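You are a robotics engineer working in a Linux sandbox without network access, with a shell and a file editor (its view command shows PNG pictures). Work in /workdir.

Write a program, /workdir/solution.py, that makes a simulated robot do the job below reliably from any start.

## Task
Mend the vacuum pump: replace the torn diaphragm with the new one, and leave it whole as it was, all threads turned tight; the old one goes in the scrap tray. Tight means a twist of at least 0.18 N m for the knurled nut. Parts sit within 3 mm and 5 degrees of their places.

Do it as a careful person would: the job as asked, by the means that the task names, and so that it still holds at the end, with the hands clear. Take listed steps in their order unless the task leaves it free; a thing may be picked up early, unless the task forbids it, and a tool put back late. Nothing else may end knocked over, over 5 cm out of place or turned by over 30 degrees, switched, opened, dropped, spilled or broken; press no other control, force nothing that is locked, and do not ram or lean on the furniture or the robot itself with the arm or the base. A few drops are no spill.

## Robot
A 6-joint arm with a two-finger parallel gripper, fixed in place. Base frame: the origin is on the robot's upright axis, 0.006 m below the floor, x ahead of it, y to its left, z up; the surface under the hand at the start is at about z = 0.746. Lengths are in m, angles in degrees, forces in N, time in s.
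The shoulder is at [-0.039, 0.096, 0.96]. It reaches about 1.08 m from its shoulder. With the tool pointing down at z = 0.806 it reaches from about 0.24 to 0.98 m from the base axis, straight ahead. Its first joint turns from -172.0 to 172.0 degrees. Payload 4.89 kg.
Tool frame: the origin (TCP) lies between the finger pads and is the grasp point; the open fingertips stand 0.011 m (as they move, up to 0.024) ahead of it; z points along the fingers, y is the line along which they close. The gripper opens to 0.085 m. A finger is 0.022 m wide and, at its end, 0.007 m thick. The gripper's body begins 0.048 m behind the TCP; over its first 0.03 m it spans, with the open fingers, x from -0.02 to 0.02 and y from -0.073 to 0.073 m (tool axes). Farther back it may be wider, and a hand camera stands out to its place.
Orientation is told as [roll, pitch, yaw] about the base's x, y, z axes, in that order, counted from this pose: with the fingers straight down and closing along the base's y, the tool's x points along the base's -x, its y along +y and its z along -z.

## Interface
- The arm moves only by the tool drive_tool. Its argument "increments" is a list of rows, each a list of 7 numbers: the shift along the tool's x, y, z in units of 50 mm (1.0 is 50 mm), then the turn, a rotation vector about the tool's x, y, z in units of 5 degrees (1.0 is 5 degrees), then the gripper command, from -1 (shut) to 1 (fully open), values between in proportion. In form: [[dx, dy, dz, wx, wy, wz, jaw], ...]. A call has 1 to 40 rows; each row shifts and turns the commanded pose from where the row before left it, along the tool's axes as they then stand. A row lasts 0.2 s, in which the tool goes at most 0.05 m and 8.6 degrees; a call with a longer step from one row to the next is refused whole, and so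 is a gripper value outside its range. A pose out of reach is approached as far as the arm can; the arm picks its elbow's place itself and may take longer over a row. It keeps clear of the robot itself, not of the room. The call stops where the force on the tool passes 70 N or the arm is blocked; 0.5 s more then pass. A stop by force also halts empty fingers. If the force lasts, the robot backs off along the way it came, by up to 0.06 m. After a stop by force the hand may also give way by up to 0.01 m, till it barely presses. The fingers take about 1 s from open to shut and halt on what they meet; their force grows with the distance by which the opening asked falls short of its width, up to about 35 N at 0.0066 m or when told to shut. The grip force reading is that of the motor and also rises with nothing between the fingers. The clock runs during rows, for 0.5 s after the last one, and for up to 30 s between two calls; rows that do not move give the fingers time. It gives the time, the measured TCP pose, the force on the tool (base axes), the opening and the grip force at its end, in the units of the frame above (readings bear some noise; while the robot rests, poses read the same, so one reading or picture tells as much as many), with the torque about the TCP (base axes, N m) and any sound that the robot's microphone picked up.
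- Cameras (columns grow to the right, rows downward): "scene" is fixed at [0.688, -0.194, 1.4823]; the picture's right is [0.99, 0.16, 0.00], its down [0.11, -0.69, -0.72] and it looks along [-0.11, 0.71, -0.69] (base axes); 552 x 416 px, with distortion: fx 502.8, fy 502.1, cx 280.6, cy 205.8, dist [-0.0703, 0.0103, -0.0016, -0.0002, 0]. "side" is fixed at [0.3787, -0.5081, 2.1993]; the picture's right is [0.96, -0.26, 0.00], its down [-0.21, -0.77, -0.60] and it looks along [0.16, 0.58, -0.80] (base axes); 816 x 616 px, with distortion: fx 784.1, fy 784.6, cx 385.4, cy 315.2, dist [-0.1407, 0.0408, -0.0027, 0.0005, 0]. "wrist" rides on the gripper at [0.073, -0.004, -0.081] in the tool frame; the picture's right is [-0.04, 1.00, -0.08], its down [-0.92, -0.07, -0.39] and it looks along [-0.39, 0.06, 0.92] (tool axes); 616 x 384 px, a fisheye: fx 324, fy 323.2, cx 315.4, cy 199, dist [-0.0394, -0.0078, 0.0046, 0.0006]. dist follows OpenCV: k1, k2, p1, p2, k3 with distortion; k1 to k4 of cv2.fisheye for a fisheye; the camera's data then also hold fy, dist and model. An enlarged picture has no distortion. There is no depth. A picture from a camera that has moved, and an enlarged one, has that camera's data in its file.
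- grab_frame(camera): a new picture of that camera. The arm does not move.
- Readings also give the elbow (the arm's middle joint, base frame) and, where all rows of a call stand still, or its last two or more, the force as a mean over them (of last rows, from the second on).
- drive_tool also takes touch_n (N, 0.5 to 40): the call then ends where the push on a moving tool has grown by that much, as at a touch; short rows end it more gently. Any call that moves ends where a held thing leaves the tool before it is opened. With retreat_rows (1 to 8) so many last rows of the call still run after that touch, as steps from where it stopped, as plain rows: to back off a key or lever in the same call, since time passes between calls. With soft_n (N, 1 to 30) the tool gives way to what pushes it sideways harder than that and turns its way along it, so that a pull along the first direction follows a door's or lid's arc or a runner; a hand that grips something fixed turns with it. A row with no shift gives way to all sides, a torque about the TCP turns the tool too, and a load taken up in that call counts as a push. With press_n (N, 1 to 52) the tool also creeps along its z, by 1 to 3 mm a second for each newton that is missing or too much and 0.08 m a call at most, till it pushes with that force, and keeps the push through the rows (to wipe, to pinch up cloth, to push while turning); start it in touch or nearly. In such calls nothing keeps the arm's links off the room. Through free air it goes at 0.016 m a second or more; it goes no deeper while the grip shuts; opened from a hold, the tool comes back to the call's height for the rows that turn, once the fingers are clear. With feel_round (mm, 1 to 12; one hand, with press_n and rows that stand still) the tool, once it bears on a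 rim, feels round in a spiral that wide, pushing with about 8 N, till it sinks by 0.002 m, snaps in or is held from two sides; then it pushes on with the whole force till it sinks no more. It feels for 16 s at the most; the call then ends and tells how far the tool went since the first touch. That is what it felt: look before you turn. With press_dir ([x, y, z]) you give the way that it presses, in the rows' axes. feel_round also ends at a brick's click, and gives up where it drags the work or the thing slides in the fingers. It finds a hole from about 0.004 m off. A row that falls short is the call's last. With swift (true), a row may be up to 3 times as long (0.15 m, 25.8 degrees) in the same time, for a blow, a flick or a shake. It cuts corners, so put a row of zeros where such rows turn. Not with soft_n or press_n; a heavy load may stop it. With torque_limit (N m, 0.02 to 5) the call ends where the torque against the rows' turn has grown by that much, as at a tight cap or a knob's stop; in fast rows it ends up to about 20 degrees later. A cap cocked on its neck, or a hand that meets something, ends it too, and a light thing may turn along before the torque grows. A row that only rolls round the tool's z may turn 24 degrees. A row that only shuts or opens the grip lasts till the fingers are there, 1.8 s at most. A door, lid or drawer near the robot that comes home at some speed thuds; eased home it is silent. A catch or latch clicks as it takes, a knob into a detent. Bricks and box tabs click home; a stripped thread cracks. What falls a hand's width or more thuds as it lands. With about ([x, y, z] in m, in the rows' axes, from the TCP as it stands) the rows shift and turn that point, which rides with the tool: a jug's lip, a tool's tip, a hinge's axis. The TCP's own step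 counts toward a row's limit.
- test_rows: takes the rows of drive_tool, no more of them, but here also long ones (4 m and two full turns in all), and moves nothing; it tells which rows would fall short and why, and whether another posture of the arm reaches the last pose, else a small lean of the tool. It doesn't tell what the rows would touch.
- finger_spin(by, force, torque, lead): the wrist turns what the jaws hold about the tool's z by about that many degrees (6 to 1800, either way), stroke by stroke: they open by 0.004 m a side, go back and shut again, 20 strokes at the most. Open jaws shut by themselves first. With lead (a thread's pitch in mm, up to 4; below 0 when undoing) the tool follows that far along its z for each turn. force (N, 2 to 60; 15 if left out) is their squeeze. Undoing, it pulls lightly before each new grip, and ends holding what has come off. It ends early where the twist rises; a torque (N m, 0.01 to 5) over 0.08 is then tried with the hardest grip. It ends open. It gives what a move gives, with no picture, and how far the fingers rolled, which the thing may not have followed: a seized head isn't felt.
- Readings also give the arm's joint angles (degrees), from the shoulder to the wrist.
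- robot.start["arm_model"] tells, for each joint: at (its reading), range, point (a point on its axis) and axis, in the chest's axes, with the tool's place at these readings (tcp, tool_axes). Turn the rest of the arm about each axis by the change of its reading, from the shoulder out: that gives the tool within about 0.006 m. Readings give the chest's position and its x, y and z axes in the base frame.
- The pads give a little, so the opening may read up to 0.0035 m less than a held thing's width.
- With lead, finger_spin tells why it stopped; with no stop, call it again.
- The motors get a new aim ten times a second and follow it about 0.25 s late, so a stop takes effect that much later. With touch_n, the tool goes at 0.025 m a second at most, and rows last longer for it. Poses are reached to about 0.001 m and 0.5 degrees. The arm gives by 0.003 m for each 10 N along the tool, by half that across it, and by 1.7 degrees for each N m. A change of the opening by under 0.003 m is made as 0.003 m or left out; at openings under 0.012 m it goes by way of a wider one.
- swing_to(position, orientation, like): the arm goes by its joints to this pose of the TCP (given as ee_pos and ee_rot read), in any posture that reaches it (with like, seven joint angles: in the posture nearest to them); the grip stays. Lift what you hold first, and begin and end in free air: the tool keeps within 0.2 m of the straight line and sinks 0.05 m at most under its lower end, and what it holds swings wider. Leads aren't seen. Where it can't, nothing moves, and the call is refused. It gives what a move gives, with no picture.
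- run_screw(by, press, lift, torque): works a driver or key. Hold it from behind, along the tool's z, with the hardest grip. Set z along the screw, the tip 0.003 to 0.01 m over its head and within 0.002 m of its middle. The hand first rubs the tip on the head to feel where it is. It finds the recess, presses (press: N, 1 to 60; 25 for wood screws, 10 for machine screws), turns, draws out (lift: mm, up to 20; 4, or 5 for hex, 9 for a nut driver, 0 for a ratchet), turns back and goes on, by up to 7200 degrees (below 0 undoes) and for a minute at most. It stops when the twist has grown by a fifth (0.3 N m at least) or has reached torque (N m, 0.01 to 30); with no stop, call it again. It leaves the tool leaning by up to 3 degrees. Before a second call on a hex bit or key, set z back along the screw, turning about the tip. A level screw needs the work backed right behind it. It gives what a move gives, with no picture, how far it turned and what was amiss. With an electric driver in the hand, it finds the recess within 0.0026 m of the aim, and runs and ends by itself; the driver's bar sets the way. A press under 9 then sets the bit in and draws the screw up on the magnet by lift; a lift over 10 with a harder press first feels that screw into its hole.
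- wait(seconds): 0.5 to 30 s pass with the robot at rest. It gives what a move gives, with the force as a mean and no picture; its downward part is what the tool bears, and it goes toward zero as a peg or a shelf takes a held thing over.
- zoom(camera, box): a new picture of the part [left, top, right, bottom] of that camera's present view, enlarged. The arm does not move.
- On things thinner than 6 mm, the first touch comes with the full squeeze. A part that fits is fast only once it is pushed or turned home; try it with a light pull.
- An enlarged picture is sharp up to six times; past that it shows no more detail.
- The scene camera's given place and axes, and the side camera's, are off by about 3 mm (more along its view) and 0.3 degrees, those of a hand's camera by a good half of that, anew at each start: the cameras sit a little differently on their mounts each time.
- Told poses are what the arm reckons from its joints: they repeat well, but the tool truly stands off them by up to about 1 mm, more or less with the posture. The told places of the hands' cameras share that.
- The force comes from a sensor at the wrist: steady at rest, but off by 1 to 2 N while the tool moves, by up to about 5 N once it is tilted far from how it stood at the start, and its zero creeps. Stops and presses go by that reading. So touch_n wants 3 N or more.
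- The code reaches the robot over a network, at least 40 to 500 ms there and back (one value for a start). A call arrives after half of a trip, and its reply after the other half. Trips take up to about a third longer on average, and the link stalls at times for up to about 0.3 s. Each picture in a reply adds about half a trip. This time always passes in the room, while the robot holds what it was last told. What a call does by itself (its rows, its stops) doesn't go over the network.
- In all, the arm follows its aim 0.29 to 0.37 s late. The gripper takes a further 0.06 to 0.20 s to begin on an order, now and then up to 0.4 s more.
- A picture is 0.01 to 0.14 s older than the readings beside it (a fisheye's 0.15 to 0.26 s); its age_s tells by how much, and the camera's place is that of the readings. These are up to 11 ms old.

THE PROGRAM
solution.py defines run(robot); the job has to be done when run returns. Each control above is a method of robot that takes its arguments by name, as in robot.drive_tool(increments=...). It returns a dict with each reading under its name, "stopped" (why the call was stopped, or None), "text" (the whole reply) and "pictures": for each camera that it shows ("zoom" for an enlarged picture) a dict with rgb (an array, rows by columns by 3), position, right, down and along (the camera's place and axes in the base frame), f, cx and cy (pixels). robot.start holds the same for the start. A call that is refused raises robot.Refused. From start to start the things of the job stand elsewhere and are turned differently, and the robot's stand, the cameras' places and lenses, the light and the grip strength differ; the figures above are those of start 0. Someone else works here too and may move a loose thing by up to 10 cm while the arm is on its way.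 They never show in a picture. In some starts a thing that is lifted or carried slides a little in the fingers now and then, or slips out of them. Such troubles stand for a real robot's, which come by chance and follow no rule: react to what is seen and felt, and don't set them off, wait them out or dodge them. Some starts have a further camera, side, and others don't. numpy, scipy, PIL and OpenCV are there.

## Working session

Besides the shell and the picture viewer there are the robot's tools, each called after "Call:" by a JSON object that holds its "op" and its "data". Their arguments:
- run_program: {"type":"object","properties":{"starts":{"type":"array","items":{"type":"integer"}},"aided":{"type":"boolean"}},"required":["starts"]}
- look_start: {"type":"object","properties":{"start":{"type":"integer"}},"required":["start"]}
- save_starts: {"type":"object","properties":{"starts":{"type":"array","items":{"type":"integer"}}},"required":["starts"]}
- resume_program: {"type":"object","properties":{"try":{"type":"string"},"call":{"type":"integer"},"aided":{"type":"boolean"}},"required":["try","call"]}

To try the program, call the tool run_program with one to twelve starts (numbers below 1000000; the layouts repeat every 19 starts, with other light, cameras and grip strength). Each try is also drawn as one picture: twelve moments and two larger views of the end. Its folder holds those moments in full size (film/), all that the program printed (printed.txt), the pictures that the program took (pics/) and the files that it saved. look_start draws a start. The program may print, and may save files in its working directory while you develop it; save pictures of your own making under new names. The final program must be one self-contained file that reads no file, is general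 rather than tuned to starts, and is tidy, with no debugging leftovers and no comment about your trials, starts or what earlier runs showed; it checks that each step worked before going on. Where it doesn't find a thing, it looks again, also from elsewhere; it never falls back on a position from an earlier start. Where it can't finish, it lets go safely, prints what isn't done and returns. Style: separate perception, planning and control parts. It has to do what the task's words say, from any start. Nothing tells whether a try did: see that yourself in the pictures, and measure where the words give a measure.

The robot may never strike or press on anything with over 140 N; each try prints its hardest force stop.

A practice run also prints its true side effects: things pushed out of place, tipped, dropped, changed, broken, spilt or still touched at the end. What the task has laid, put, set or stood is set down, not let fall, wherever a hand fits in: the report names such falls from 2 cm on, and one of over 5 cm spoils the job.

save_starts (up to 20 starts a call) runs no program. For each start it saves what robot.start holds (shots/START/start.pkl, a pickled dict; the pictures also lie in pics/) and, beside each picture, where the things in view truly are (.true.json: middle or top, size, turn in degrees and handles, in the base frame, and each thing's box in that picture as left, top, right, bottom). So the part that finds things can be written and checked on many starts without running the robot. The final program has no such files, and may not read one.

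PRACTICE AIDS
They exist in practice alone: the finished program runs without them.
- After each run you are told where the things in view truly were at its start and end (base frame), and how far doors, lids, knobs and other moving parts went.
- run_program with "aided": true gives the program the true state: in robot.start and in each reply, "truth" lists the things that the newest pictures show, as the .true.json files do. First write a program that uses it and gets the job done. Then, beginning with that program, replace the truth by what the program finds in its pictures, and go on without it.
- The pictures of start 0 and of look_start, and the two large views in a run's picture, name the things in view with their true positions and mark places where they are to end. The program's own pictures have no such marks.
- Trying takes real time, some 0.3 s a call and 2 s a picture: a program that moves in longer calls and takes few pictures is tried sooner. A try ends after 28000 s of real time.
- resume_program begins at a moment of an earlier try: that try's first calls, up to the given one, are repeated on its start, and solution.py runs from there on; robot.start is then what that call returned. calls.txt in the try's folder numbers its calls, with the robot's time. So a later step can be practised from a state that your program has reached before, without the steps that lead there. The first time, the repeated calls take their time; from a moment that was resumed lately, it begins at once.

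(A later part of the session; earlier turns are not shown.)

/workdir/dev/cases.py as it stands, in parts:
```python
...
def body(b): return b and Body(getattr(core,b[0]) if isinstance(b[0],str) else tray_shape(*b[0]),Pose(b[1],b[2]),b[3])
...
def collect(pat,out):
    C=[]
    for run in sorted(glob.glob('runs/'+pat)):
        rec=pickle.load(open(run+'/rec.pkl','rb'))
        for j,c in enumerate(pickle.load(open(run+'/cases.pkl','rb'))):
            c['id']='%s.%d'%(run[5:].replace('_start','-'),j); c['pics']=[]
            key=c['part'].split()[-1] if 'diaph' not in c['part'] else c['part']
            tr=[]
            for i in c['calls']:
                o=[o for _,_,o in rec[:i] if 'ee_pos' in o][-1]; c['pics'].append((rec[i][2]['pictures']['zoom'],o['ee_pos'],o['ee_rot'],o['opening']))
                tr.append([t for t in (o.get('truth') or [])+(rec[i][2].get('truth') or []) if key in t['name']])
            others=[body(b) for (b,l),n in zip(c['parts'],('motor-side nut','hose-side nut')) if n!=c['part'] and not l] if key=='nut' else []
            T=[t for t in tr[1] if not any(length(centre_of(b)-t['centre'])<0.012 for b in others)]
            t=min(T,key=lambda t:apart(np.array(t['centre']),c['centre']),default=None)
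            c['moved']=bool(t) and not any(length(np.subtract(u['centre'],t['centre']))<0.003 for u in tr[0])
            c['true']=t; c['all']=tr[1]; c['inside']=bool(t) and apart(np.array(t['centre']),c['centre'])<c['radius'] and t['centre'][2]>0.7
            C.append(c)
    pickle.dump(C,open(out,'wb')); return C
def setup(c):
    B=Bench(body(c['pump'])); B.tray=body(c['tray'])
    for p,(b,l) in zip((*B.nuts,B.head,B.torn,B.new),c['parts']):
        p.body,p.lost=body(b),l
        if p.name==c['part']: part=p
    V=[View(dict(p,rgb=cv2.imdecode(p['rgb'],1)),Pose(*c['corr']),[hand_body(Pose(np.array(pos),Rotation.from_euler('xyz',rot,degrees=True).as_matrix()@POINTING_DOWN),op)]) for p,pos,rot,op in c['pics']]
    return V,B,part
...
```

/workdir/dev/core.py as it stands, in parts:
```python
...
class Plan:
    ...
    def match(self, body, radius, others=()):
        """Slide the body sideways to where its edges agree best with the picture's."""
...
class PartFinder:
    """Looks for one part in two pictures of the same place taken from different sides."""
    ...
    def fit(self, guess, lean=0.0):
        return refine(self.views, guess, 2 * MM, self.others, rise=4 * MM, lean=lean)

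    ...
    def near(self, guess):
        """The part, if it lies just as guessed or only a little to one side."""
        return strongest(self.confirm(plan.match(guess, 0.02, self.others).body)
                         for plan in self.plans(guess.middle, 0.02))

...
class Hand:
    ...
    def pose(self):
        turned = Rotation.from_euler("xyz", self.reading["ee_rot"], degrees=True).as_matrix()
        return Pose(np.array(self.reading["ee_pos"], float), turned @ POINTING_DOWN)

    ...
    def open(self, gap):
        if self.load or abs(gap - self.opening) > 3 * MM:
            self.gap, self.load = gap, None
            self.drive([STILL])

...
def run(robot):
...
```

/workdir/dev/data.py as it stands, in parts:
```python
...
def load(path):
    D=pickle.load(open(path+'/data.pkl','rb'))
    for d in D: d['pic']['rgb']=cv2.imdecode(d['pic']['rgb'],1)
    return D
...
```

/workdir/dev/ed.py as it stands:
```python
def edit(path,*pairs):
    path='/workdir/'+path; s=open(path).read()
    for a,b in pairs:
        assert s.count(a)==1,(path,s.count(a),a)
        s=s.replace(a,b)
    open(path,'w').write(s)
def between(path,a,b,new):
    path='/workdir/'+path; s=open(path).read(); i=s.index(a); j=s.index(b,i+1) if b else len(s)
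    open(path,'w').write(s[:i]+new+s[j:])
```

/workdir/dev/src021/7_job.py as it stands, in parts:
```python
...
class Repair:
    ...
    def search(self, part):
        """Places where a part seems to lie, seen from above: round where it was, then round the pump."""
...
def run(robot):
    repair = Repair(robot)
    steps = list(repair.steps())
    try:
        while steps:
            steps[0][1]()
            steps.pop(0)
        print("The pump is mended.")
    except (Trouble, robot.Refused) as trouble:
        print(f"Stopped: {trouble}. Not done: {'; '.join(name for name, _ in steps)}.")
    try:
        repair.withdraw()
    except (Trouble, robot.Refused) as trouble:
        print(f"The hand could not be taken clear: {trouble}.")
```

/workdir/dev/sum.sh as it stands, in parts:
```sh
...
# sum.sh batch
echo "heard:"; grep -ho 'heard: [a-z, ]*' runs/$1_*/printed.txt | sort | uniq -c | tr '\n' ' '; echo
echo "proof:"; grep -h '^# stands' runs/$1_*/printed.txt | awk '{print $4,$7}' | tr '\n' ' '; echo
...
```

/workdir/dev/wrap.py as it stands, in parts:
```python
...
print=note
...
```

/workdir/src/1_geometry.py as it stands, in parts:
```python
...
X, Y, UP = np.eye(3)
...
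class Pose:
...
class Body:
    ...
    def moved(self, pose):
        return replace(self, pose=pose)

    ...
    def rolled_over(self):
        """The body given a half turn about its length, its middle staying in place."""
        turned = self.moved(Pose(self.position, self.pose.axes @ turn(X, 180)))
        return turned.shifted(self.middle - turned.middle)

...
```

```bash
cd /workdir && cat src/5_planning.py
```

```text
# ======================================================================================
# Planning
# ======================================================================================

CARRY_HEIGHT = 0.17         # over the bench, with a load clear of the pump
SURVEY_HEIGHT = 0.345       # over the bench, with the fingers clear of the cards that stand on it
ROOMY = 0.41, 0.85          # the distances from the robot at which the arm can tilt the hand far
UPRIGHT = 40.0              # a part that leans more has to be turned over
LEANS = (0, -15, 15, -30, 30)       # of the hand, about the line along which it closes
TURN_FROM, TURN_BY = -28.0, 88.0    # the hand's lean before it turns a part over, and its full swing


class Hold(NamedTuple):
    """Where the pads can bear on a part as it lies."""

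    point: np.ndarray
    width: float
    lines: list             # along which the fingers may close
    floor: float            # the height that the fingertips have to stay above
    side: np.ndarray        # the side to bring up next


class Grasp(NamedTuple):
    pose: Pose
    width: float
    lean: float = 0.0

    @property
    def opening(self):
        return opening_for(self.width)

    def resembles(self, other):
        _, across, along = np.diag(self.pose.axes.T @ other.pose.axes)
        return misfit(self.pose, other.pose)[0] < 0.01 and abs(across) > 0.9 and along > 0.98


def opening_for(width):
    return 1.15 * width + 0.012


def righting(direction):
    """The least turn that brings a direction upright."""
    return Rotation.align_vectors([UP], [direction])[0].as_matrix()


def hold_on_head(body):
    """A head on its back or its side is stood on its blunt end before it is laid down."""
    x, y, z = body.pose.axes.T
    across, width = (z, 24) if abs(y[2]) > 0.7 else (y, 52)
    if body.tilt < UPRIGHT:
        point, side = (0, 0, 10), z
    elif body.tilt < 130 and across is y:
        point, side = (20 * np.sign(x[2]), 0, 16), z
    else:
        point, side = (20, 0, 12), x
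    return Hold(body.at(*point), width * body.scale, [across, -across], body.foot[2], side)


def hold_on(body):
    if body.shape is HEAD:
        return hold_on_head(body)
    axis, floor = body.pose.axes[:, 2], body.foot[2]
    if body.shape is NUT:
        height, width = (11 if body.tilt < UPRIGHT else 16.5), 24.5
    elif body.tilt < UPRIGHT:
        height, width, floor = 14, 14, body.at(0, 0, 8)[2]
    else:
        height, width = 3.5, 40
    level = turn(UP, heading(axis)) @ Y
    lines = [turn(axis, angle) @ level for angle in range(0, 360, 15)]
    return Hold(body.at(0, 0, height), width * body.scale,
                [line for line in lines if abs(line[2]) < 0.55], floor, axis)


def pinch(tips, width, axes):
    """The hand's pose with its fingertips, that far apart, at a point."""
    return Pose(tips - tip_reach(width) * axes[:, 2], axes)


def grasps(body, leans=LEANS):
    """The ways to take a part from above."""
    hold = hold_on(body)
    up = body.pose.axes[:, 2] if 5 < body.tilt < UPRIGHT else UP
    for across, lean in product(hold.lines, leans):
        if abs(across[2]) < 0.09:
            across = unit(at_height(across, 0))
        ahead = unit(np.cross(up, across))
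        square = np.column_stack([ahead, across, np.cross(ahead, across)])
        axes = square @ turn(Y, lean)
        tips = hold.point + 4.5 * MM * axes[:, 2]
        lowest = tips[2] - np.abs(axes[2, :2]) @ [12 * MM, opening_for(hold.width) / 2 + 8 * MM]
        tips = tips - np.clip(hold.floor - lowest, 0, 7 * MM) * square[:, 2]
        yield Grasp(pinch(tips, hold.width, axes), hold.width, lean)


def turning_grasps(body):
    """Grasps of a fallen part, each with the hand's axes once it has brought the next side up."""
    side = hold_on(body).side
    angle = min(np.degrees(np.arccos(np.clip(side[2], -1, 1))), TURN_BY)
    for grasp in grasps(body, [TURN_FROM]):
        across = grasp.pose.axes[:, 1]
        if abs(across[2]) < 0.2 and (turn(across, angle) @ side)[2] > side[2] + 0.1:
            yield grasp, grasp.pose.axes @ turn(Y, angle)


def release_pose(load, axes, spot):
    """The hand's pose, with these axes, at which its load rests on the spot."""
    return load.lying(axes @ load.pose.axes, spot).pose @ load.pose.inverse()


def upright_releases(load, spot, yaw):
    """The hand's poses that stand its load on the spot; the pump head is also turned to yaw."""
    axes = righting(POINTING_DOWN @ load.pose.axes[:, 2]) @ POINTING_DOWN
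    yaws = [yaw - heading(axes @ load.pose.axes[:, 0])] if load.shape is HEAD else range(0, 360, 15)
    return [release_pose(load, turn(UP, yaw) @ axes, spot) for yaw in yaws]


class Planner:
    """Finds room on the bench for the hand and for the parts that it sets down."""

    def __init__(self, bench):
        self.bench, self.centre = bench, bench.pump.position
        self.along, across = bench.pump.pose.axes.T[:2]
        self.away = across * np.sign(across @ self.centre)
        self.facing = heading(self.away)    # the yaw that keeps the camera on the robot's side

    def depth(self, point):
        """How far a point lies behind the pump, as the robot sees it."""
        return (point - self.centre) @ self.away

    def clearance(self, pose, opening, part):
        hand = hand_body(pose, opening)
        outline = hand.outline
        return min(min(body.distance(outline).min(), hand.distance(body.outline).min())
                   for body in self.bench.bodies(part))

    def merit(self, pose, opening, part):
        """Room for the hand counts first, then keeping its camera off the back of the bench."""
        room = self.clearance(pose, opening, part)
        turned = abs(wrap(tool_yaw(pose) - self.facing + 5))
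        return (min(room, 0.012) + 10 * min(room - MM, 0)
                - 0.002 * turned / 90 - 0.02 * (turned > 110))

    def best_grasp(self, part, body):
        """The hand leans only where it has to, and does not try again what has failed."""
        def merit(grasp):
            slant = length(grasp.pose.axes[:2, 2])
            return (self.merit(grasp.pose, grasp.opening, part)
                    - 0.012 * bool(grasp.lean) - 0.02 * slant - 0.5 * max(slant - 0.6, 0)
                    - 0.02 * abs(grasp.pose.axes[2, 1])
                    - 0.03 * sum(map(grasp.resembles, part.missed)))

        return max(grasps(body), key=merit)

    def best_release(self, part, poses, opening):
        return max(poses, key=lambda pose: self.merit(pose, opening, part))

    def way_out(self, part, grasp):
        """Where shut fingers can press on a hemmed-in part, and the shift that frees the grasp."""
        def gain(shift):
            room = self.clearance(grasp.pose.shifted(shift), grasp.opening, part)
            return min(room, 0.012) - 0.2 * length(shift)

        yaws = range(0, 360, 15)
        presses = [pinch(part.body.top, 0.0, hand_down(yaw) @ turn(Y, lean))
                   for yaw, lean in product(yaws, LEANS[:3])]
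        press = max(presses, key=lambda pose: self.merit(pose, 0.0, part) - 0.2 * pose.axes[2, 2])
        shifts = [far * turn(UP, yaw) @ X for far, yaw in product((0.02, 0.04), yaws)]
        return press, max(shifts, key=gain)

    def route_height(self, *ends):
        """Cards stand along the back of the bench; places among them are reached from above."""
        far = any(self.depth(end) > 0.13 and apart(end, self.centre) > 0.23 for end in ends)
        return self.bench.z + (SURVEY_HEIGHT if far else CARRY_HEIGHT)

    def lookout(self, point):
        """A pose high over a point, kept off the wall and the robot."""
        point = point - max(self.depth(point) - 0.2, 0) * self.away
        point = point * np.clip(length(point[:2]), 0.38, 0.88) / length(point[:2])
        return Pose(at_height(point, self.bench.z + SURVEY_HEIGHT), hand_down(self.facing))

    def viewpoints(self, part, body, opening):
        """A high and a low pose from which the hand's camera has a part in plain sight."""
        def in_sight(swing):
            eye = body.top + 0.2 * UP + 0.1 * hand_down(yaw + swing)[:, 0]
            hidden = [other.hides(body.outline, eye) for other in self.bench.bodies(part)]
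            return -np.any(hidden, axis=0).mean() - abs(swing) / 600

        yaw = tool_yaw(self.best_grasp(part, body).pose)
        axes = hand_down(yaw + max((0, -90, 90, 180), key=in_sight))
        for height, ahead in ((0.16, 0.06), (0.07, 0.012)):
            pose = Pose(body.top + height * UP - ahead * axes[:, 0], axes)
            while self.clearance(pose, opening, part) < 0.01:
                pose = pose.shifted(0.01 * UP)
            yield pose

    def free_spots(self, part):
        """Places between the pump and the robot where a part can be set down, the best first."""
        spots = self.bench.bare_spots
        gaps = [body.distance(spots + 3 * MM * UP) for body in self.bench.bodies(part)]
        room = np.min([self.bench.bare_reach, *gaps], axis=0)
        handy, out = self.centre - 0.13 * self.away, length(spots[:, :2])
        cost = (length(spots - handy) + 10 * np.maximum(part.home.radius + 0.035 - room, 0)
                + 5 * np.maximum(ROOMY[0] + 0.02 - out, 0))
        usable = (room > part.home.radius + 0.005) & (self.depth(spots) < -0.08) & (out > 0.33)
        chosen = []
        while usable.any() and len(chosen) < 8:
            chosen.append(spots[usable][cost[usable].argmin()])
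            usable &= length(spots - chosen[-1]) > 0.05
        if not chosen:
            raise Trouble(f"there is no room on the bench for the {part.name}")
        return chosen

    def turning_room(self, part, spot, yaw):
        """The hand's clearance while it tilts over a spot; it must tilt across the arm's plane."""
        across = abs(abs(wrap(yaw - heading(spot))) - 90) < 20
        if not (across and self.depth(spot) < -0.07 and ROOMY[0] < length(spot[:2]) < ROOMY[1]):
            return -1.0
        place = at_height(spot, self.bench.z + 0.025)
        return min(self.clearance(Pose(place, hand_down(yaw) @ turn(Y, lean)), 0.06, part)
                   for lean in (TURN_FROM, TURN_FROM + TURN_BY))

    def turn_in_place(self, part):
        """A grasp and the hand's later axes that turn a part where it lies, if there is room to."""
        def room(move):
            return self.turning_room(part, part.body.middle, tool_yaw(move[0].pose))

        move = max(turning_grasps(part.body), key=room, default=None)
        on_bench = part.body.foot[2] < self.bench.z + 0.01
        fresh = move and not any(map(move[0].resembles, part.missed))
        return move if fresh and on_bench and room(move) > 0.01 else None

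    def turning_place(self, part):
        """The spot and the hand's yaw with the most room to turn a part over."""
        places = [(spot, heading(spot) + side) for spot in self.free_spots(part) for side in (-90, 90)]
        return max(places, key=lambda place: min(self.turning_room(part, *place), 0.04))
```

```bash
cd /workdir && cat > dev/h3.py <<'E'
from cases import *
import re
from multiprocessing import Pool
cv2.setNumThreads(1)
def one(run):
    cs=pickle.load(open(run+'/cases.pkl','rb'))
    if not cs: return run+' no cases'
    rec=pickle.load(open(run+'/rec.pkl','rb')); zs=[]; out=[]
    for l in open(run+'/printed.txt'):
        m=re.match(r'  (\d+) zoom',l)
        if m: zs.append(int(m[1]))
        m=re.match(r'# inspect \S+ pump head (\[.*?\]).*tilt (\S+)',l)
        if m and (float(m[2])<5 or float(m[2])>175):
            c=dict(cs[0]); c['part']='pump head'; c['pics']=[]
            for i in zs[-2:]:
                o=[o for _,_,o in rec[:i] if 'ee_pos' in o][-1]; c['pics'].append((rec[i][2]['pictures']['zoom'],o['ee_pos'],o['ee_rot'],o['opening']))
            V,B,part=setup(c)
            for p in (*B.nuts,B.torn,B.new): p.lost=True
            pos=np.array(eval(m[1]))-(0.023*UP if float(m[2])>175 else 0)
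            g=part.home.moved(Pose(pos,part.home.pose.axes)); F=PartFinder(V,B,part)
            a=F.near(g); b=F.fit(a.body.rolled_over())
            out.append('%s>%d:%.0f/%.2f~%.0f'%(int(float(m[2])),a.body.tilt,a.merit,a.support,b.merit))
    return run[5:].replace('_start','-')+' '+'  '.join(out)
with Pool(2) as p:
    for r in p.imap(one,sorted(glob.glob('runs/015_*')+glob.glob('runs/021_*'))): print(r)
E
python3 dev/h3.py
```

```text
015-100 0>0:402/0.90~191  0>0:386/0.74~175  0>0:344/0.71~136  0>0:386/0.88~179
015-101 0>0:393/0.81~191  0>0:369/0.66~150  0>0:369/0.67~178  0>0:276/0.64~70
015-102 1>1:398/0.87~200  0>0:341/0.74~137  0>0:399/0.73~195  0>0:331/0.78~145
runs/015_start103 no cases
015-104 0>0:434/0.90~231  0>0:309/0.61~111  0>0:382/0.71~194  0>0:449/0.92~239
015-105 0>0:419/0.89~229  0>0:-inf/0.00~-482  0>0:-inf/0.00~-511  0>0:-inf/0.00~-643  0>0:448/0.91~249
015-106 0>0:411/0.85~212  0>0:428/0.79~237  0>0:336/0.65~121  0>0:424/0.87~214
015-107 1>1:441/0.91~236  0>0:350/0.73~133  0>0:250/0.63~35  1>1:424/0.90~216
runs/015_start108 no cases
runs/015_start109 no cases
runs/015_start110 no cases
runs/015_start111 no cases
021-112 0>0:454/0.94~242  0>0:482/0.83~287  0>0:482/0.83~273  0>0:416/0.88~210
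runs/021_start113 no cases
021-114 0>0:454/0.91~257  0>0:522/0.86~308  0>0:534/0.87~305  0>0:400/0.90~204
021-115 180>0:298/0.67~87  180>0:-inf/0.00~-547  180>0:-inf/0.00~-526  179>0:-inf/0.00~-749  0>0:-inf/0.00~-760  0>179:508/0.76~332  180>179:480/0.72~268  179>0:-inf/0.00~-730  0>0:-inf/0.00~-743  0>0:426/0.89~189
runs/021_start116 no cases
021-117 0>0:386/0.86~188  0>0:441/0.84~234  0>0:433/0.82~220  0>0:377/0.84~171
021-118 0>0:438/0.91~224  0>0:456/0.80~245  0>0:426/0.77~224  2>1:150/0.56~24  0>0:434/0.90~230
021-119 1>1:370/0.86~157  0>0:369/0.68~181  0>0:266/0.68~71  0>0:345/0.78~140
021-120 0>0:356/0.85~145  0>0:230/0.67~76  0>0:344/0.73~138  0>0:353/0.86~171
021-121 0>0:418/0.90~214  0>0:448/0.80~252  0>0:429/0.77~243  0>0:431/0.89~228
runs/021_start122 no cases
021-123 0>0:432/0.92~219  0>0:391/0.88~195  0>0:368/0.73~172  0>0:379/0.73~175  0>0:390/0.86~166
```

```bash
cd /workdir && python3 - <<'E'
import sys; sys.path.insert(0,'dev')
from ed import *
edit('src/7_job.py',("""        print("The pump is mended.")
    except (Trouble, robot.Refused) as trouble:""","""        print("The pump is mended.")
    except Exception as trouble:    # whatever stops the repair, the hand still has to let go and clear"""))
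E
./build.sh; awk 'length>105{print FILENAME": "FNR": "length}' solution.py; python3 - <<'E'
import ast,re,collections
s=open('/workdir/solution.py').read(); t=ast.parse(s)
words=collections.Counter(re.findall(r'[A-Za-z_]\w*',s))
names=set()
for n in ast.walk(t):
    if isinstance(n,(ast.FunctionDef,ast.ClassDef)): names.add(n.name)
    elif isinstance(n,ast.Name) and isinstance(n.ctx,ast.Store): names.add(n.id)
    elif isinstance(n,ast.Attribute) and isinstance(n.ctx,ast.Store): names.add(n.attr)
    elif isinstance(n,ast.alias): names.add(n.asname or n.name)
    elif isinstance(n,ast.arg): names.add(n.arg)
print('unused:',[n for n in names if words[n]<2])
print([l for l in s.split('\n') if re.search(r'\bopen\(|pickle|print\(|truth|trial|debug',l) and 'hand.open' not in l and 'self.open' not in l])
E
grep -n '#' solution.py | grep -v '====' | cut -c1-150
```

```text
1772 solution.py
unused: ['__matmul__']
['    def open(self, gap):', '                        print(f"pump: {mishap}; looking again")', '                print(f"{part.name}: {mishap}; trying again")', '        print("The pump is mended.")', '        print(f"Stopped: {trouble}. Not done: {\'; \'.join(name for name, _ in steps)}.")', '        print(f"The hand could not be taken clear: {trouble}.")']
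38:# Geometry
42:SKIN = 0.1                  # a solid hides only what lies behind more than this much of it
215:    marks: tuple = ()       # edges within faces: bores and grooves
247:    scale: float = MM       # metres for each unit of the shape
313:# The pump's own frame: on the bench under the diaphragm, x from the motor to the hose barbs.
362:# Perception
365:BENCH_Z = 0.746             # the bench's rough height, until it has been measured
366:FAINT, LIKELY, CERTAIN = 0.38, 0.52, 0.7    # values of Fit.support
373:    merit: float            # ranks it among its rivals
375:    support: float = 0.0    # the share of its edges that the pictures confirm
781:    home: Body              # its place in the assembled pump
782:    body: Body              # where it was last seen, put or lost
784:    settled: bool = False   # last set down by the hand, not fallen
786:    missed: list = field(default_factory=list)      # grasps that did not get hold of it
972:# Planning
975:CARRY_HEIGHT = 0.17         # over the bench, with a load clear of the pump
976:SURVEY_HEIGHT = 0.345       # over the bench, with the fingers clear of the cards that stand on it
977:ROOMY = 0.41, 0.85          # the distances from the robot at which the arm can tilt the hand far
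978:UPRIGHT = 40.0              # a part that leans more has to be turned over
979:LEANS = (0, -15, 15, -30, 30)       # of the hand, about the line along which it closes
980:TURN_FROM, TURN_BY = -28.0, 88.0    # the hand's lean before it turns a part over, and its full swing
988:    lines: list             # along which the fingers may close
989:    floor: float            # the height that the fingertips have to stay above
990:    side: np.ndarray        # the side to bring up next
1095:        self.facing = heading(self.away)    # the yaw that keeps the camera on the robot's side
1210:# Control
1214:BRISK, SLOW, GENTLE = 0.035, 0.004, 0.0016      # metres in one row
1215:SWING = 8.0                                     # degrees in one row
1217:PITCH = 1.0                 # of the studs' thread, in millimetres
1218:TIGHTENING, PROOF = 0.42, 0.25      # the twist that nuts are given, and tested with, in N m
1226:        self.gap = self.opening     # the opening asked for
1227:        self.load = None            # the body held, in the tool's frame
1384:# Job
1387:ATTEMPTS = 18               # looks at one part, each followed by a move of it, within one step
1418:    # ---- finding things
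1531:    # ---- handling parts
1695:    # ---- the steps
1767:    except Exception as trouble:    # whatever stops the repair, the hand still has to let go and clear
```

Call:
{"op": "run_program", "data": {"starts": [124,125,126,127,128,129,130,131,132,133,134,135]}}

```text
start 124: the program ran to its end; ended at 1447 s after 363 calls; force stops 0; side effects: none; picture: runs/022_start124/film.png
truly, at the start (base frame, m): new diaphragm middle [0.33, 0.028, 0.758], turned 38.0 degrees; pump head middle [0.584, 0.044, 0.813], turned -78.0 degrees; knurled nut middle [0.576, 0.083, 0.835], turned -78.0 degrees; knurled nut middle [0.597, 0.021, 0.836], turned -94.0 degrees; scrap tray top [0.634, -0.098, 0.752], turned 21.0 degrees; red banana plug middle [0.532, -0.248, 0.754], turned 74.0 degrees; scrap tray middle [0.634, -0.098, 0.76], turned 21.0 degrees; yellow banana plug middle [0.596, -0.229, 0.754], turned 92.0 degrees; brown banana plug middle [0.668, -0.235, 0.754], turned 84.0 degrees; blue banana plug middle [0.644, -0.325, 0.754], turned 88.0 degrees; white banana plug middle [0.734, -0.315, 0.754], turned 155.0 degrees
truly, at the end (base frame, m): new diaphragm middle [0.582, 0.051, 0.805], turned 8.0 degrees; pump head middle [0.584, 0.043, 0.813], turned -78.0 degrees; knurled nut middle [0.576, 0.083, 0.835], turned -119.0 degrees; knurled nut middle [0.597, 0.021, 0.835], turned -155.0 degrees; torn diaphragm middle [0.633, -0.099, 0.762], turned -63.0 degrees; scrap tray top [0.634, -0.098, 0.752], turned 21.0 degrees; scrap tray middle [0.634, -0.098, 0.76], turned 21.0 degrees; brown banana plug middle [0.668, -0.235, 0.754], turned 84.0 degrees; yellow banana plug middle [0.596, -0.229, 0.754], turned 92.0 degrees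; pump leaflet middle [0.864, 0.108, 0.871], turned -90.0 degrees; red banana plug middle [0.532, -0.248, 0.754], turned 74.0 degrees; white banana plug middle [0.734, -0.315, 0.754], turned 155.0 degrees; blue banana plug middle [0.644, -0.325, 0.754], turned 88.0 degrees
The pump is mended.

start 125: the program ran to its end; ended at 1463 s after 388 calls; force stops 0; side effects: none; picture: runs/022_start125/film.png
truly, at the start (base frame, m): new diaphragm middle [0.633, -0.575, 0.742], turned -23.0 degrees; pump head middle [0.595, -0.148, 0.8], turned -82.0 degrees; knurled nut middle [0.589, -0.107, 0.824], turned -59.0 degrees; knurled nut middle [0.606, -0.173, 0.823], turned -82.0 degrees; scrap tray top [0.656, -0.326, 0.737], turned 101.0 degrees; red banana plug middle [0.509, -0.44, 0.738], turned 94.0 degrees; yellow banana plug middle [0.586, -0.443, 0.738], turned 112.0 degrees; scrap tray middle [0.656, -0.326, 0.746], turned 101.0 degrees; blue banana plug middle [0.63, -0.468, 0.738], turned 98.0 degrees; brown banana plug middle [0.663, -0.447, 0.738], turned 98.0 degrees; white banana plug middle [0.731, -0.5, 0.738], turned 112.0 degrees
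truly, at the end (base frame, m): new diaphragm middle [0.593, -0.141, 0.791], turned -53.0 degrees; pump head middle [0.595, -0.148, 0.8], turned -82.0 degrees; knurled nut middle [0.589, -0.107, 0.823], turned -82.0 degrees; knurled nut middle [0.606, -0.173, 0.823], turned -71.0 degrees; torn diaphragm middle [0.656, -0.327, 0.746], turned -84.0 degrees; scrap tray top [0.656, -0.326, 0.737], turned 101.0 degrees; scrap tray middle [0.656, -0.326, 0.746], turned 101.0 degrees; brown banana plug middle [0.663, -0.447, 0.738], turned 98.0 degrees; pump leaflet middle [0.838, -0.101, 0.858], turned -86.0 degrees; blue banana plug middle [0.63, -0.468, 0.738], turned 98.0 degrees; yellow banana plug middle [0.586, -0.443, 0.738], turned 112.0 degrees; white banana plug middle [0.731, -0.5, 0.738], turned 112.0 degrees; red banana plug middle [0.509, -0.44, 0.738], turned 94.0 degrees
pump head: it is not seen squarely in the fingers; trying again
pump head: it slipped out of the fingers; trying again
The pump is mended.

start 126: the program ran to its end; ended at 1357 s after 359 calls; force stops 0; side effects: none; picture: runs/022_start126/film.png
truly, at the start (base frame, m): new diaphragm middle [0.691, -0.064, 0.749], turned -145.0 degrees; pump head middle [0.556, -0.236, 0.807], turned -95.0 degrees; knurled nut middle [0.56, -0.194, 0.831], turned 57.0 degrees; knurled nut middle [0.562, -0.263, 0.83], turned -95.0 degrees; scrap tray top [0.392, -0.24, 0.742], turned -64.0 degrees; scrap tray middle [0.392, -0.24, 0.751], turned -64.0 degrees; red banana plug middle [0.415, -0.603, 0.744], turned 42.0 degrees; yellow banana plug middle [0.487, -0.536, 0.744], turned 85.0 degrees; blue banana plug middle [0.521, -0.555, 0.744], turned 85.0 degrees
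truly, at the end (base frame, m): new diaphragm middle [0.557, -0.228, 0.798], turned -175.0 degrees; pump head middle [0.557, -0.236, 0.807], turned -95.0 degrees; knurled nut middle [0.56, -0.194, 0.83], turned 159.0 degrees; knurled nut middle [0.562, -0.263, 0.83], turned -144.0 degrees; torn diaphragm middle [0.391, -0.241, 0.753], turned -65.0 degrees; scrap tray top [0.392, -0.24, 0.742], turned -64.0 degrees; scrap tray middle [0.392, -0.24, 0.751], turned -64.0 degrees
The pump is mended.

start 127: the program ran to its end; ended at 1413 s after 374 calls; force stops 0; side effects: none; picture: runs/022_start127/film.png
truly, at the start (base frame, m): new diaphragm middle [0.847, -0.11, 0.756], turned -126.0 degrees; pump head middle [0.667, -0.148, 0.809], turned -97.0 degrees; knurled nut middle [0.671, -0.109, 0.832], turned -90.0 degrees; knurled nut middle [0.671, -0.172, 0.832], turned -66.0 degrees; scrap tray top [0.725, -0.318, 0.751], turned -135.0 degrees
truly, at the end (base frame, m): new diaphragm middle [0.667, -0.14, 0.801], turned -155.0 degrees; pump head middle [0.667, -0.147, 0.809], turned -96.0 degrees; knurled nut middle [0.671, -0.109, 0.83], turned 49.0 degrees; knurled nut middle [0.671, -0.172, 0.83], turned -138.0 degrees; torn diaphragm middle [0.724, -0.32, 0.76], turned -67.0 degrees; scrap tray top [0.725, -0.318, 0.751], turned -135.0 degrees; scrap tray middle [0.725, -0.318, 0.76], turned -135.0 degrees; pump leaflet middle [0.979, -0.206, 0.871], turned -101.0 degrees; brown banana plug middle [0.66, -0.456, 0.752], turned 83.0 degrees; white banana plug middle [0.719, -0.489, 0.752], turned 114.0 degrees; yellow banana plug middle [0.592, -0.409, 0.752], turned 83.0 degrees; blue banana plug middle [0.622,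 -0.468, 0.752], turned 83.0 degrees; red banana plug middle [0.54, -0.426, 0.752], turned 105.0 degrees
The pump is mended.

start 128: the program ran to its end; ended at 2006 s after 468 calls; force stops 0; side effects: none; picture: runs/022_start128/film.png
truly, at the start (base frame, m): new diaphragm middle [0.731, 0.242, 0.744], turned 135.0 degrees; pump head middle [0.41, 0.596, 0.801], turned -11.0 degrees; knurled nut middle [0.369, 0.603, 0.824], turned -11.0 degrees; knurled nut middle [0.437, 0.599, 0.824], turned -147.0 degrees; scrap tray top [0.55, 0.593, 0.738], turned -118.0 degrees
truly, at the end (base frame, m): new diaphragm middle [0.402, 0.597, 0.792], turned 103.0 degrees; pump head middle [0.41, 0.595, 0.801], turned -11.0 degrees; knurled nut middle [0.437, 0.599, 0.824], turned -99.0 degrees; knurled nut middle [0.369, 0.603, 0.824], turned -74.0 degrees; torn diaphragm middle [0.55, 0.592, 0.747], turned 4.0 degrees; scrap tray top [0.55, 0.593, 0.738], turned -118.0 degrees; scrap tray middle [0.55, 0.593, 0.746], turned -118.0 degrees; blue banana plug middle [0.673, 0.548, 0.74], turned 130.0 degrees; white banana plug middle [0.705, 0.64, 0.74], turned 102.0 degrees; brown banana plug middle [0.724, 0.587, 0.74], turned -150.0 degrees; red banana plug middle [0.678, 0.444, 0.74], turned 115.0 degrees; yellow banana plug middle [0.73, 0.483, 0.74], turned 154.0 degrees; pump leaflet middle [0.389, 0.932, 0.865], turned -10.0 degrees
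hose-side nut: the fingers did not close on it; trying again
hose-side nut: it is not seen squarely in the fingers; trying again
The pump is mended.

start 129: the program ran to its end; ended at 1254 s after 357 calls; force stops 0; side effects: none; picture: runs/022_start129/film.png
truly, at the start (base frame, m): new diaphragm middle [0.413, 0.019, 0.741], turned 135.0 degrees; pump head middle [0.601, -0.061, 0.803], turned -90.0 degrees; knurled nut middle [0.601, -0.017, 0.827], turned -90.0 degrees; knurled nut middle [0.61, -0.089, 0.829], turned 92.0 degrees; scrap tray top [0.711, -0.163, 0.734], turned -87.0 degrees
truly, at the end (base frame, m): new diaphragm middle [0.601, -0.052, 0.793], turned 90.0 degrees; pump head middle [0.6, -0.061, 0.803], turned -90.0 degrees; knurled nut middle [0.601, -0.017, 0.827], turned -139.0 degrees; knurled nut middle [0.61, -0.089, 0.827], turned -110.0 degrees; torn diaphragm middle [0.711, -0.163, 0.745], turned -45.0 degrees; scrap tray top [0.711, -0.163, 0.734], turned -87.0 degrees; pump leaflet middle [0.908, -0.033, 0.869], turned -90.0 degrees; scrap tray middle [0.711, -0.163, 0.743], turned -87.0 degrees; white banana plug middle [0.692, -0.349, 0.736], turned 97.0 degrees; brown banana plug middle [0.627, -0.321, 0.736], turned 86.0 degrees; yellow banana plug middle [0.572, -0.325, 0.736], turned 117.0 degrees
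The pump is mended.

start 130: the program ran to its end; ended at 1488 s after 425 calls; force stops 0; side effects: none; picture: runs/022_start130/film.png
truly, at the start (base frame, m): new diaphragm middle [0.626, -0.501, 0.754], turned -79.0 degrees; pump head middle [0.505, -0.658, 0.815], turned -177.0 degrees; knurled nut middle [0.549, -0.655, 0.84], turned -19.0 degrees; knurled nut middle [0.478, -0.667, 0.84], turned 40.0 degrees; scrap tray top [0.336, -0.726, 0.748], turned -69.0 degrees
truly, at the end (base frame, m): new diaphragm middle [0.513, -0.657, 0.805], turned -109.0 degrees; pump head middle [0.506, -0.657, 0.815], turned -177.0 degrees; knurled nut middle [0.549, -0.655, 0.839], turned 37.0 degrees; knurled nut middle [0.478, -0.667, 0.839], turned 151.0 degrees; torn diaphragm middle [0.334, -0.727, 0.758], turned -177.0 degrees; scrap tray top [0.336, -0.726, 0.748], turned -69.0 degrees; scrap tray middle [0.336, -0.726, 0.757], turned -69.0 degrees; brown banana plug middle [0.204, -0.702, 0.75], turned 3.0 degrees; white banana plug middle [0.189, -0.739, 0.75], turned 3.0 degrees; yellow banana plug middle [0.207, -0.659, 0.75], turned -3.0 degrees; pump leaflet middle [0.591, -0.95, 0.886], turned -179.0 degrees; blue banana plug middle [0.131, -0.682, 0.75], turned 15.0 degrees; red banana plug middle [0.158, -0.544, 0.75], turned 48.0 degrees
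pump head: it slipped out of the fingers; trying again
The pump is mended.

start 131: the program ran to its end; ended at 1347 s after 365 calls; force stops 0; side effects: none; picture: runs/022_start131/film.png
truly, at the start (base frame, m): new diaphragm middle [0.43, 0.653, 0.755], turned 156.0 degrees; pump head middle [0.48, 0.467, 0.816], turned -11.0 degrees; knurled nut middle [0.438, 0.476, 0.84], turned 128.0 degrees; knurled nut middle [0.509, 0.47, 0.84], turned -11.0 degrees; scrap tray top [0.662, 0.451, 0.749], turned 6.0 degrees; red banana plug middle [0.753, 0.273, 0.751], turned -169.0 degrees; yellow banana plug middle [0.732, 0.366, 0.751], turned -178.0 degrees
truly, at the end (base frame, m): new diaphragm middle [0.472, 0.468, 0.806], turned 124.0 degrees; pump head middle [0.48, 0.468, 0.816], turned -11.0 degrees; knurled nut middle [0.438, 0.476, 0.84], turned -99.0 degrees; knurled nut middle [0.509, 0.47, 0.84], turned -73.0 degrees; torn diaphragm middle [0.663, 0.45, 0.759], turned -12.0 degrees; scrap tray top [0.662, 0.451, 0.749], turned 6.0 degrees; scrap tray middle [0.662, 0.451, 0.758], turned 6.0 degrees; brown banana plug middle [0.784, 0.435, 0.751], turned 169.0 degrees; yellow banana plug middle [0.732, 0.366, 0.751], turned -178.0 degrees; white banana plug middle [0.836, 0.464, 0.751], turned -178.0 degrees; blue banana plug middle [0.809, 0.349, 0.751], turned 125.0 degrees; red banana plug middle [0.753, 0.273, 0.751], turned -169.0 degrees; pump leaflet middle [0.481, 0.792, 0.877], turned -11.0 degrees
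The pump is mended.

start 132: the program ran to its end; ended at 1304 s after 357 calls; force stops 0; side effects: none; picture: runs/022_start132/film.png
truly, at the start (base frame, m): new diaphragm middle [0.376, -0.338, 0.755], turned 113.0 degrees; pump head middle [0.623, -0.196, 0.814], turned -99.0 degrees; knurled nut middle [0.629, -0.154, 0.837], turned 28.0 degrees; knurled nut middle [0.626, -0.223, 0.838], turned 78.0 degrees; scrap tray top [0.64, -0.369, 0.75], turned -104.0 degrees; scrap tray middle [0.64, -0.369, 0.759], turned -104.0 degrees
truly, at the end (base frame, m): new diaphragm middle [0.623, -0.188, 0.805], turned 83.0 degrees; pump head middle [0.623, -0.196, 0.814], turned -99.0 degrees; knurled nut middle [0.629, -0.154, 0.837], turned 144.0 degrees; knurled nut middle [0.626, -0.223, 0.837], turned -156.0 degrees; torn diaphragm middle [0.639, -0.37, 0.76], turned -79.0 degrees; scrap tray top [0.64, -0.369, 0.75], turned -104.0 degrees; scrap tray middle [0.64, -0.369, 0.759], turned -104.0 degrees; brown banana plug middle [0.62, -0.487, 0.751], turned 70.0 degrees; white banana plug middle [0.665, -0.519, 0.751], turned 57.0 degrees; blue banana plug middle [0.564, -0.511, 0.751], turned 81.0 degrees; yellow banana plug middle [0.531, -0.49, 0.751], turned 81.0 degrees; pump leaflet middle [0.927, -0.173, 0.87], turned -109.0 degrees; red banana plug middle [0.433, -0.502, 0.751], turned 87.0 degrees
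The pump is mended.

start 133: the program ran to its end; ended at 1539 s after 358 calls; force stops 0; side effects: none; picture: runs/022_start133/film.png
truly, at the start (base frame, m): new diaphragm middle [0.702, 0.244, 0.756], turned 89.0 degrees; pump head middle [0.648, 0.423, 0.812], turned -56.0 degrees; knurled nut middle [0.625, 0.457, 0.835], turned -172.0 degrees; knurled nut middle [0.669, 0.406, 0.834], turned -56.0 degrees; scrap tray top [0.761, 0.364, 0.75], turned 67.0 degrees
truly, at the end (base frame, m): new diaphragm middle [0.643, 0.429, 0.803], turned 59.0 degrees; pump head middle [0.648, 0.423, 0.812], turned -56.0 degrees; knurled nut middle [0.625, 0.457, 0.834], turned -86.0 degrees; knurled nut middle [0.669, 0.406, 0.834], turned -143.0 degrees; torn diaphragm middle [0.761, 0.362, 0.76], turned -56.0 degrees; scrap tray top [0.761, 0.363, 0.75], turned 67.0 degrees; scrap tray middle [0.761, 0.363, 0.758], turned 67.0 degrees; white banana plug middle [0.88, 0.259, 0.752], turned 100.0 degrees; pump leaflet middle [0.81, 0.663, 0.882], turned -60.0 degrees; brown banana plug middle [0.905, 0.163, 0.752], turned 106.0 degrees; yellow banana plug middle [0.794, 0.129, 0.752], turned 123.0 degrees; blue banana plug middle [0.858, 0.124, 0.752], turned 145.0 degrees
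The pump is mended.

start 134: the program ran to its end; ended at 1191 s after 356 calls; force stops 0; side effects: none; picture: runs/022_start134/film.png
truly, at the start (base frame, m): new diaphragm middle [0.582, -0.171, 0.748], turned 44.0 degrees; pump head middle [0.616, -0.069, 0.803], turned -89.0 degrees; knurled nut middle [0.615, -0.03, 0.825], turned 19.0 degrees; knurled nut middle [0.623, -0.093, 0.824], turned 25.0 degrees; scrap tray top [0.707, -0.203, 0.743], turned 152.0 degrees; pump leaflet middle [0.914, -0.023, 0.882], turned -90.0 degrees
truly, at the end (base frame, m): new diaphragm middle [0.615, -0.061, 0.794], turned 14.0 degrees; pump head middle [0.616, -0.069, 0.803], turned -89.0 degrees; knurled nut middle [0.615, -0.03, 0.824], turned -83.0 degrees; knurled nut middle [0.623, -0.093, 0.824], turned -76.0 degrees; torn diaphragm middle [0.707, -0.203, 0.752], turned -59.0 degrees; scrap tray top [0.707, -0.203, 0.743], turned 152.0 degrees; scrap tray middle [0.707, -0.203, 0.752], turned 152.0 degrees; pump leaflet middle [0.914, -0.023, 0.882], turned -90.0 degrees; brown banana plug middle [0.659, -0.323, 0.745], turned 60.0 degrees; yellow banana plug middle [0.584, -0.34, 0.745], turned 81.0 degrees; blue banana plug middle [0.613, -0.423, 0.745], turned 98.0 degrees; white banana plug middle [0.688, -0.453, 0.745], turned 105.0 degrees
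The pump is mended.

start 135: the program ran to its end; ended at 1498 s after 390 calls; force stops 0; side effects: none; picture: runs/022_start135/film.png
truly, at the start (base frame, m): new diaphragm middle [0.408, -0.15, 0.756], turned -149.0 degrees; pump head middle [0.547, -0.228, 0.815], turned -89.0 degrees; knurled nut middle [0.546, -0.186, 0.838], turned -89.0 degrees; knurled nut middle [0.555, -0.254, 0.838], turned -89.0 degrees; scrap tray top [0.533, -0.415, 0.75], turned -81.0 degrees; scrap tray middle [0.533, -0.415, 0.759], turned -81.0 degrees; pump leaflet middle [0.835, -0.22, 0.877], turned -92.0 degrees; red banana plug middle [0.448, -0.485, 0.752], turned 40.0 degrees
truly, at the end (base frame, m): new diaphragm middle [0.546, -0.22, 0.805], turned -179.0 degrees; pump head middle [0.547, -0.229, 0.815], turned -89.0 degrees; knurled nut middle [0.546, -0.186, 0.838], turned 179.0 degrees; knurled nut middle [0.555, -0.254, 0.838], turned 175.0 degrees; torn diaphragm middle [0.532, -0.417, 0.76], turned -89.0 degrees; scrap tray top [0.533, -0.415, 0.75], turned -81.0 degrees; scrap tray middle [0.533, -0.415, 0.759], turned -81.0 degrees; brown banana plug middle [0.619, -0.486, 0.752], turned 103.0 degrees; yellow banana plug middle [0.502, -0.531, 0.752], turned 91.0 degrees; red banana plug middle [0.448, -0.485, 0.752], turned 40.0 degrees; blue banana plug middle [0.552, -0.579, 0.752], turned 115.0 degrees; white banana plug middle [0.611, -0.61, 0.752], turned 42.0 degrees; pump leaflet middle [0.835, -0.22, 0.877], turned -92.0 degrees
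pump head: it slipped out of the fingers; trying again
The pump is mended.
```

```bash
cd /workdir && cmp solution.py dev/core.py && cmp solution.py runs/022_start130/solution.py && echo same; cat runs/022_start130/printed.txt | cut -c1-200; ls runs/022_start130; sed -n '1,3p;395,402p' runs/022_start130/calls.txt | cut -c1-250; grep -ho 'crack[a-z]*\|thud[a-z]*' runs/022_*/calls.txt | sort | uniq -c
```

```text
same
pump head: it slipped out of the fingers; trying again
The pump is mended.
calls.txt
film
film.png
pics
printed.txt
solution.py
1 1.6 s drive_tool
2 1.6 s grab_frame
3 8.2 s zoom
395 1442.8 s drive_tool
396 1444.1 s drive_tool
397 1445.5 s drive_tool
398 1446.8 s drive_tool
399 1448.2 s drive_tool
400 1449.5 s drive_tool
401 1450.9 s drive_tool
402 1452.2 s drive_tool
```

View /workdir/runs/022_start130/film.png

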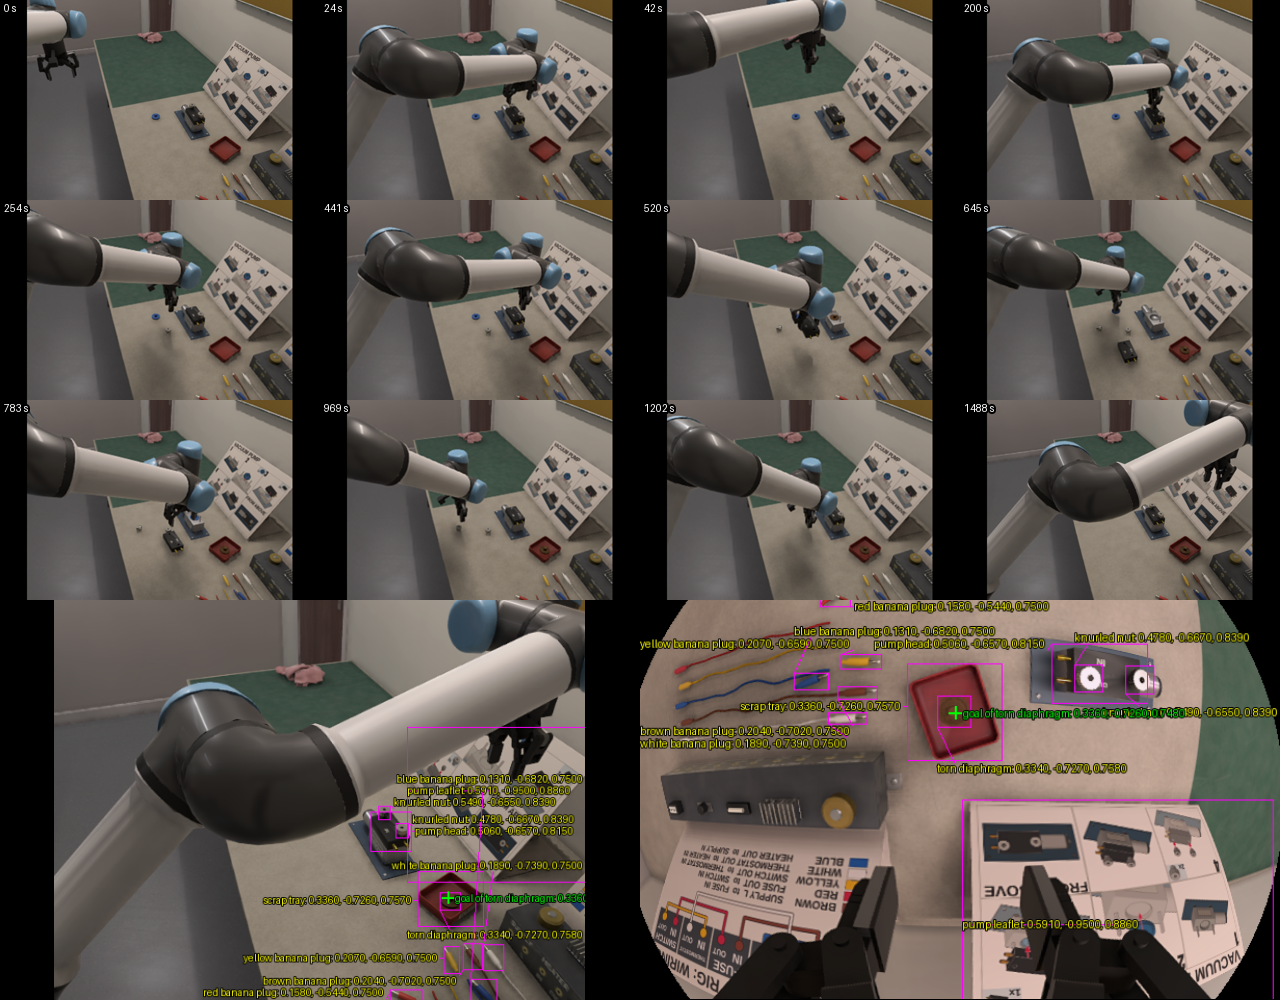

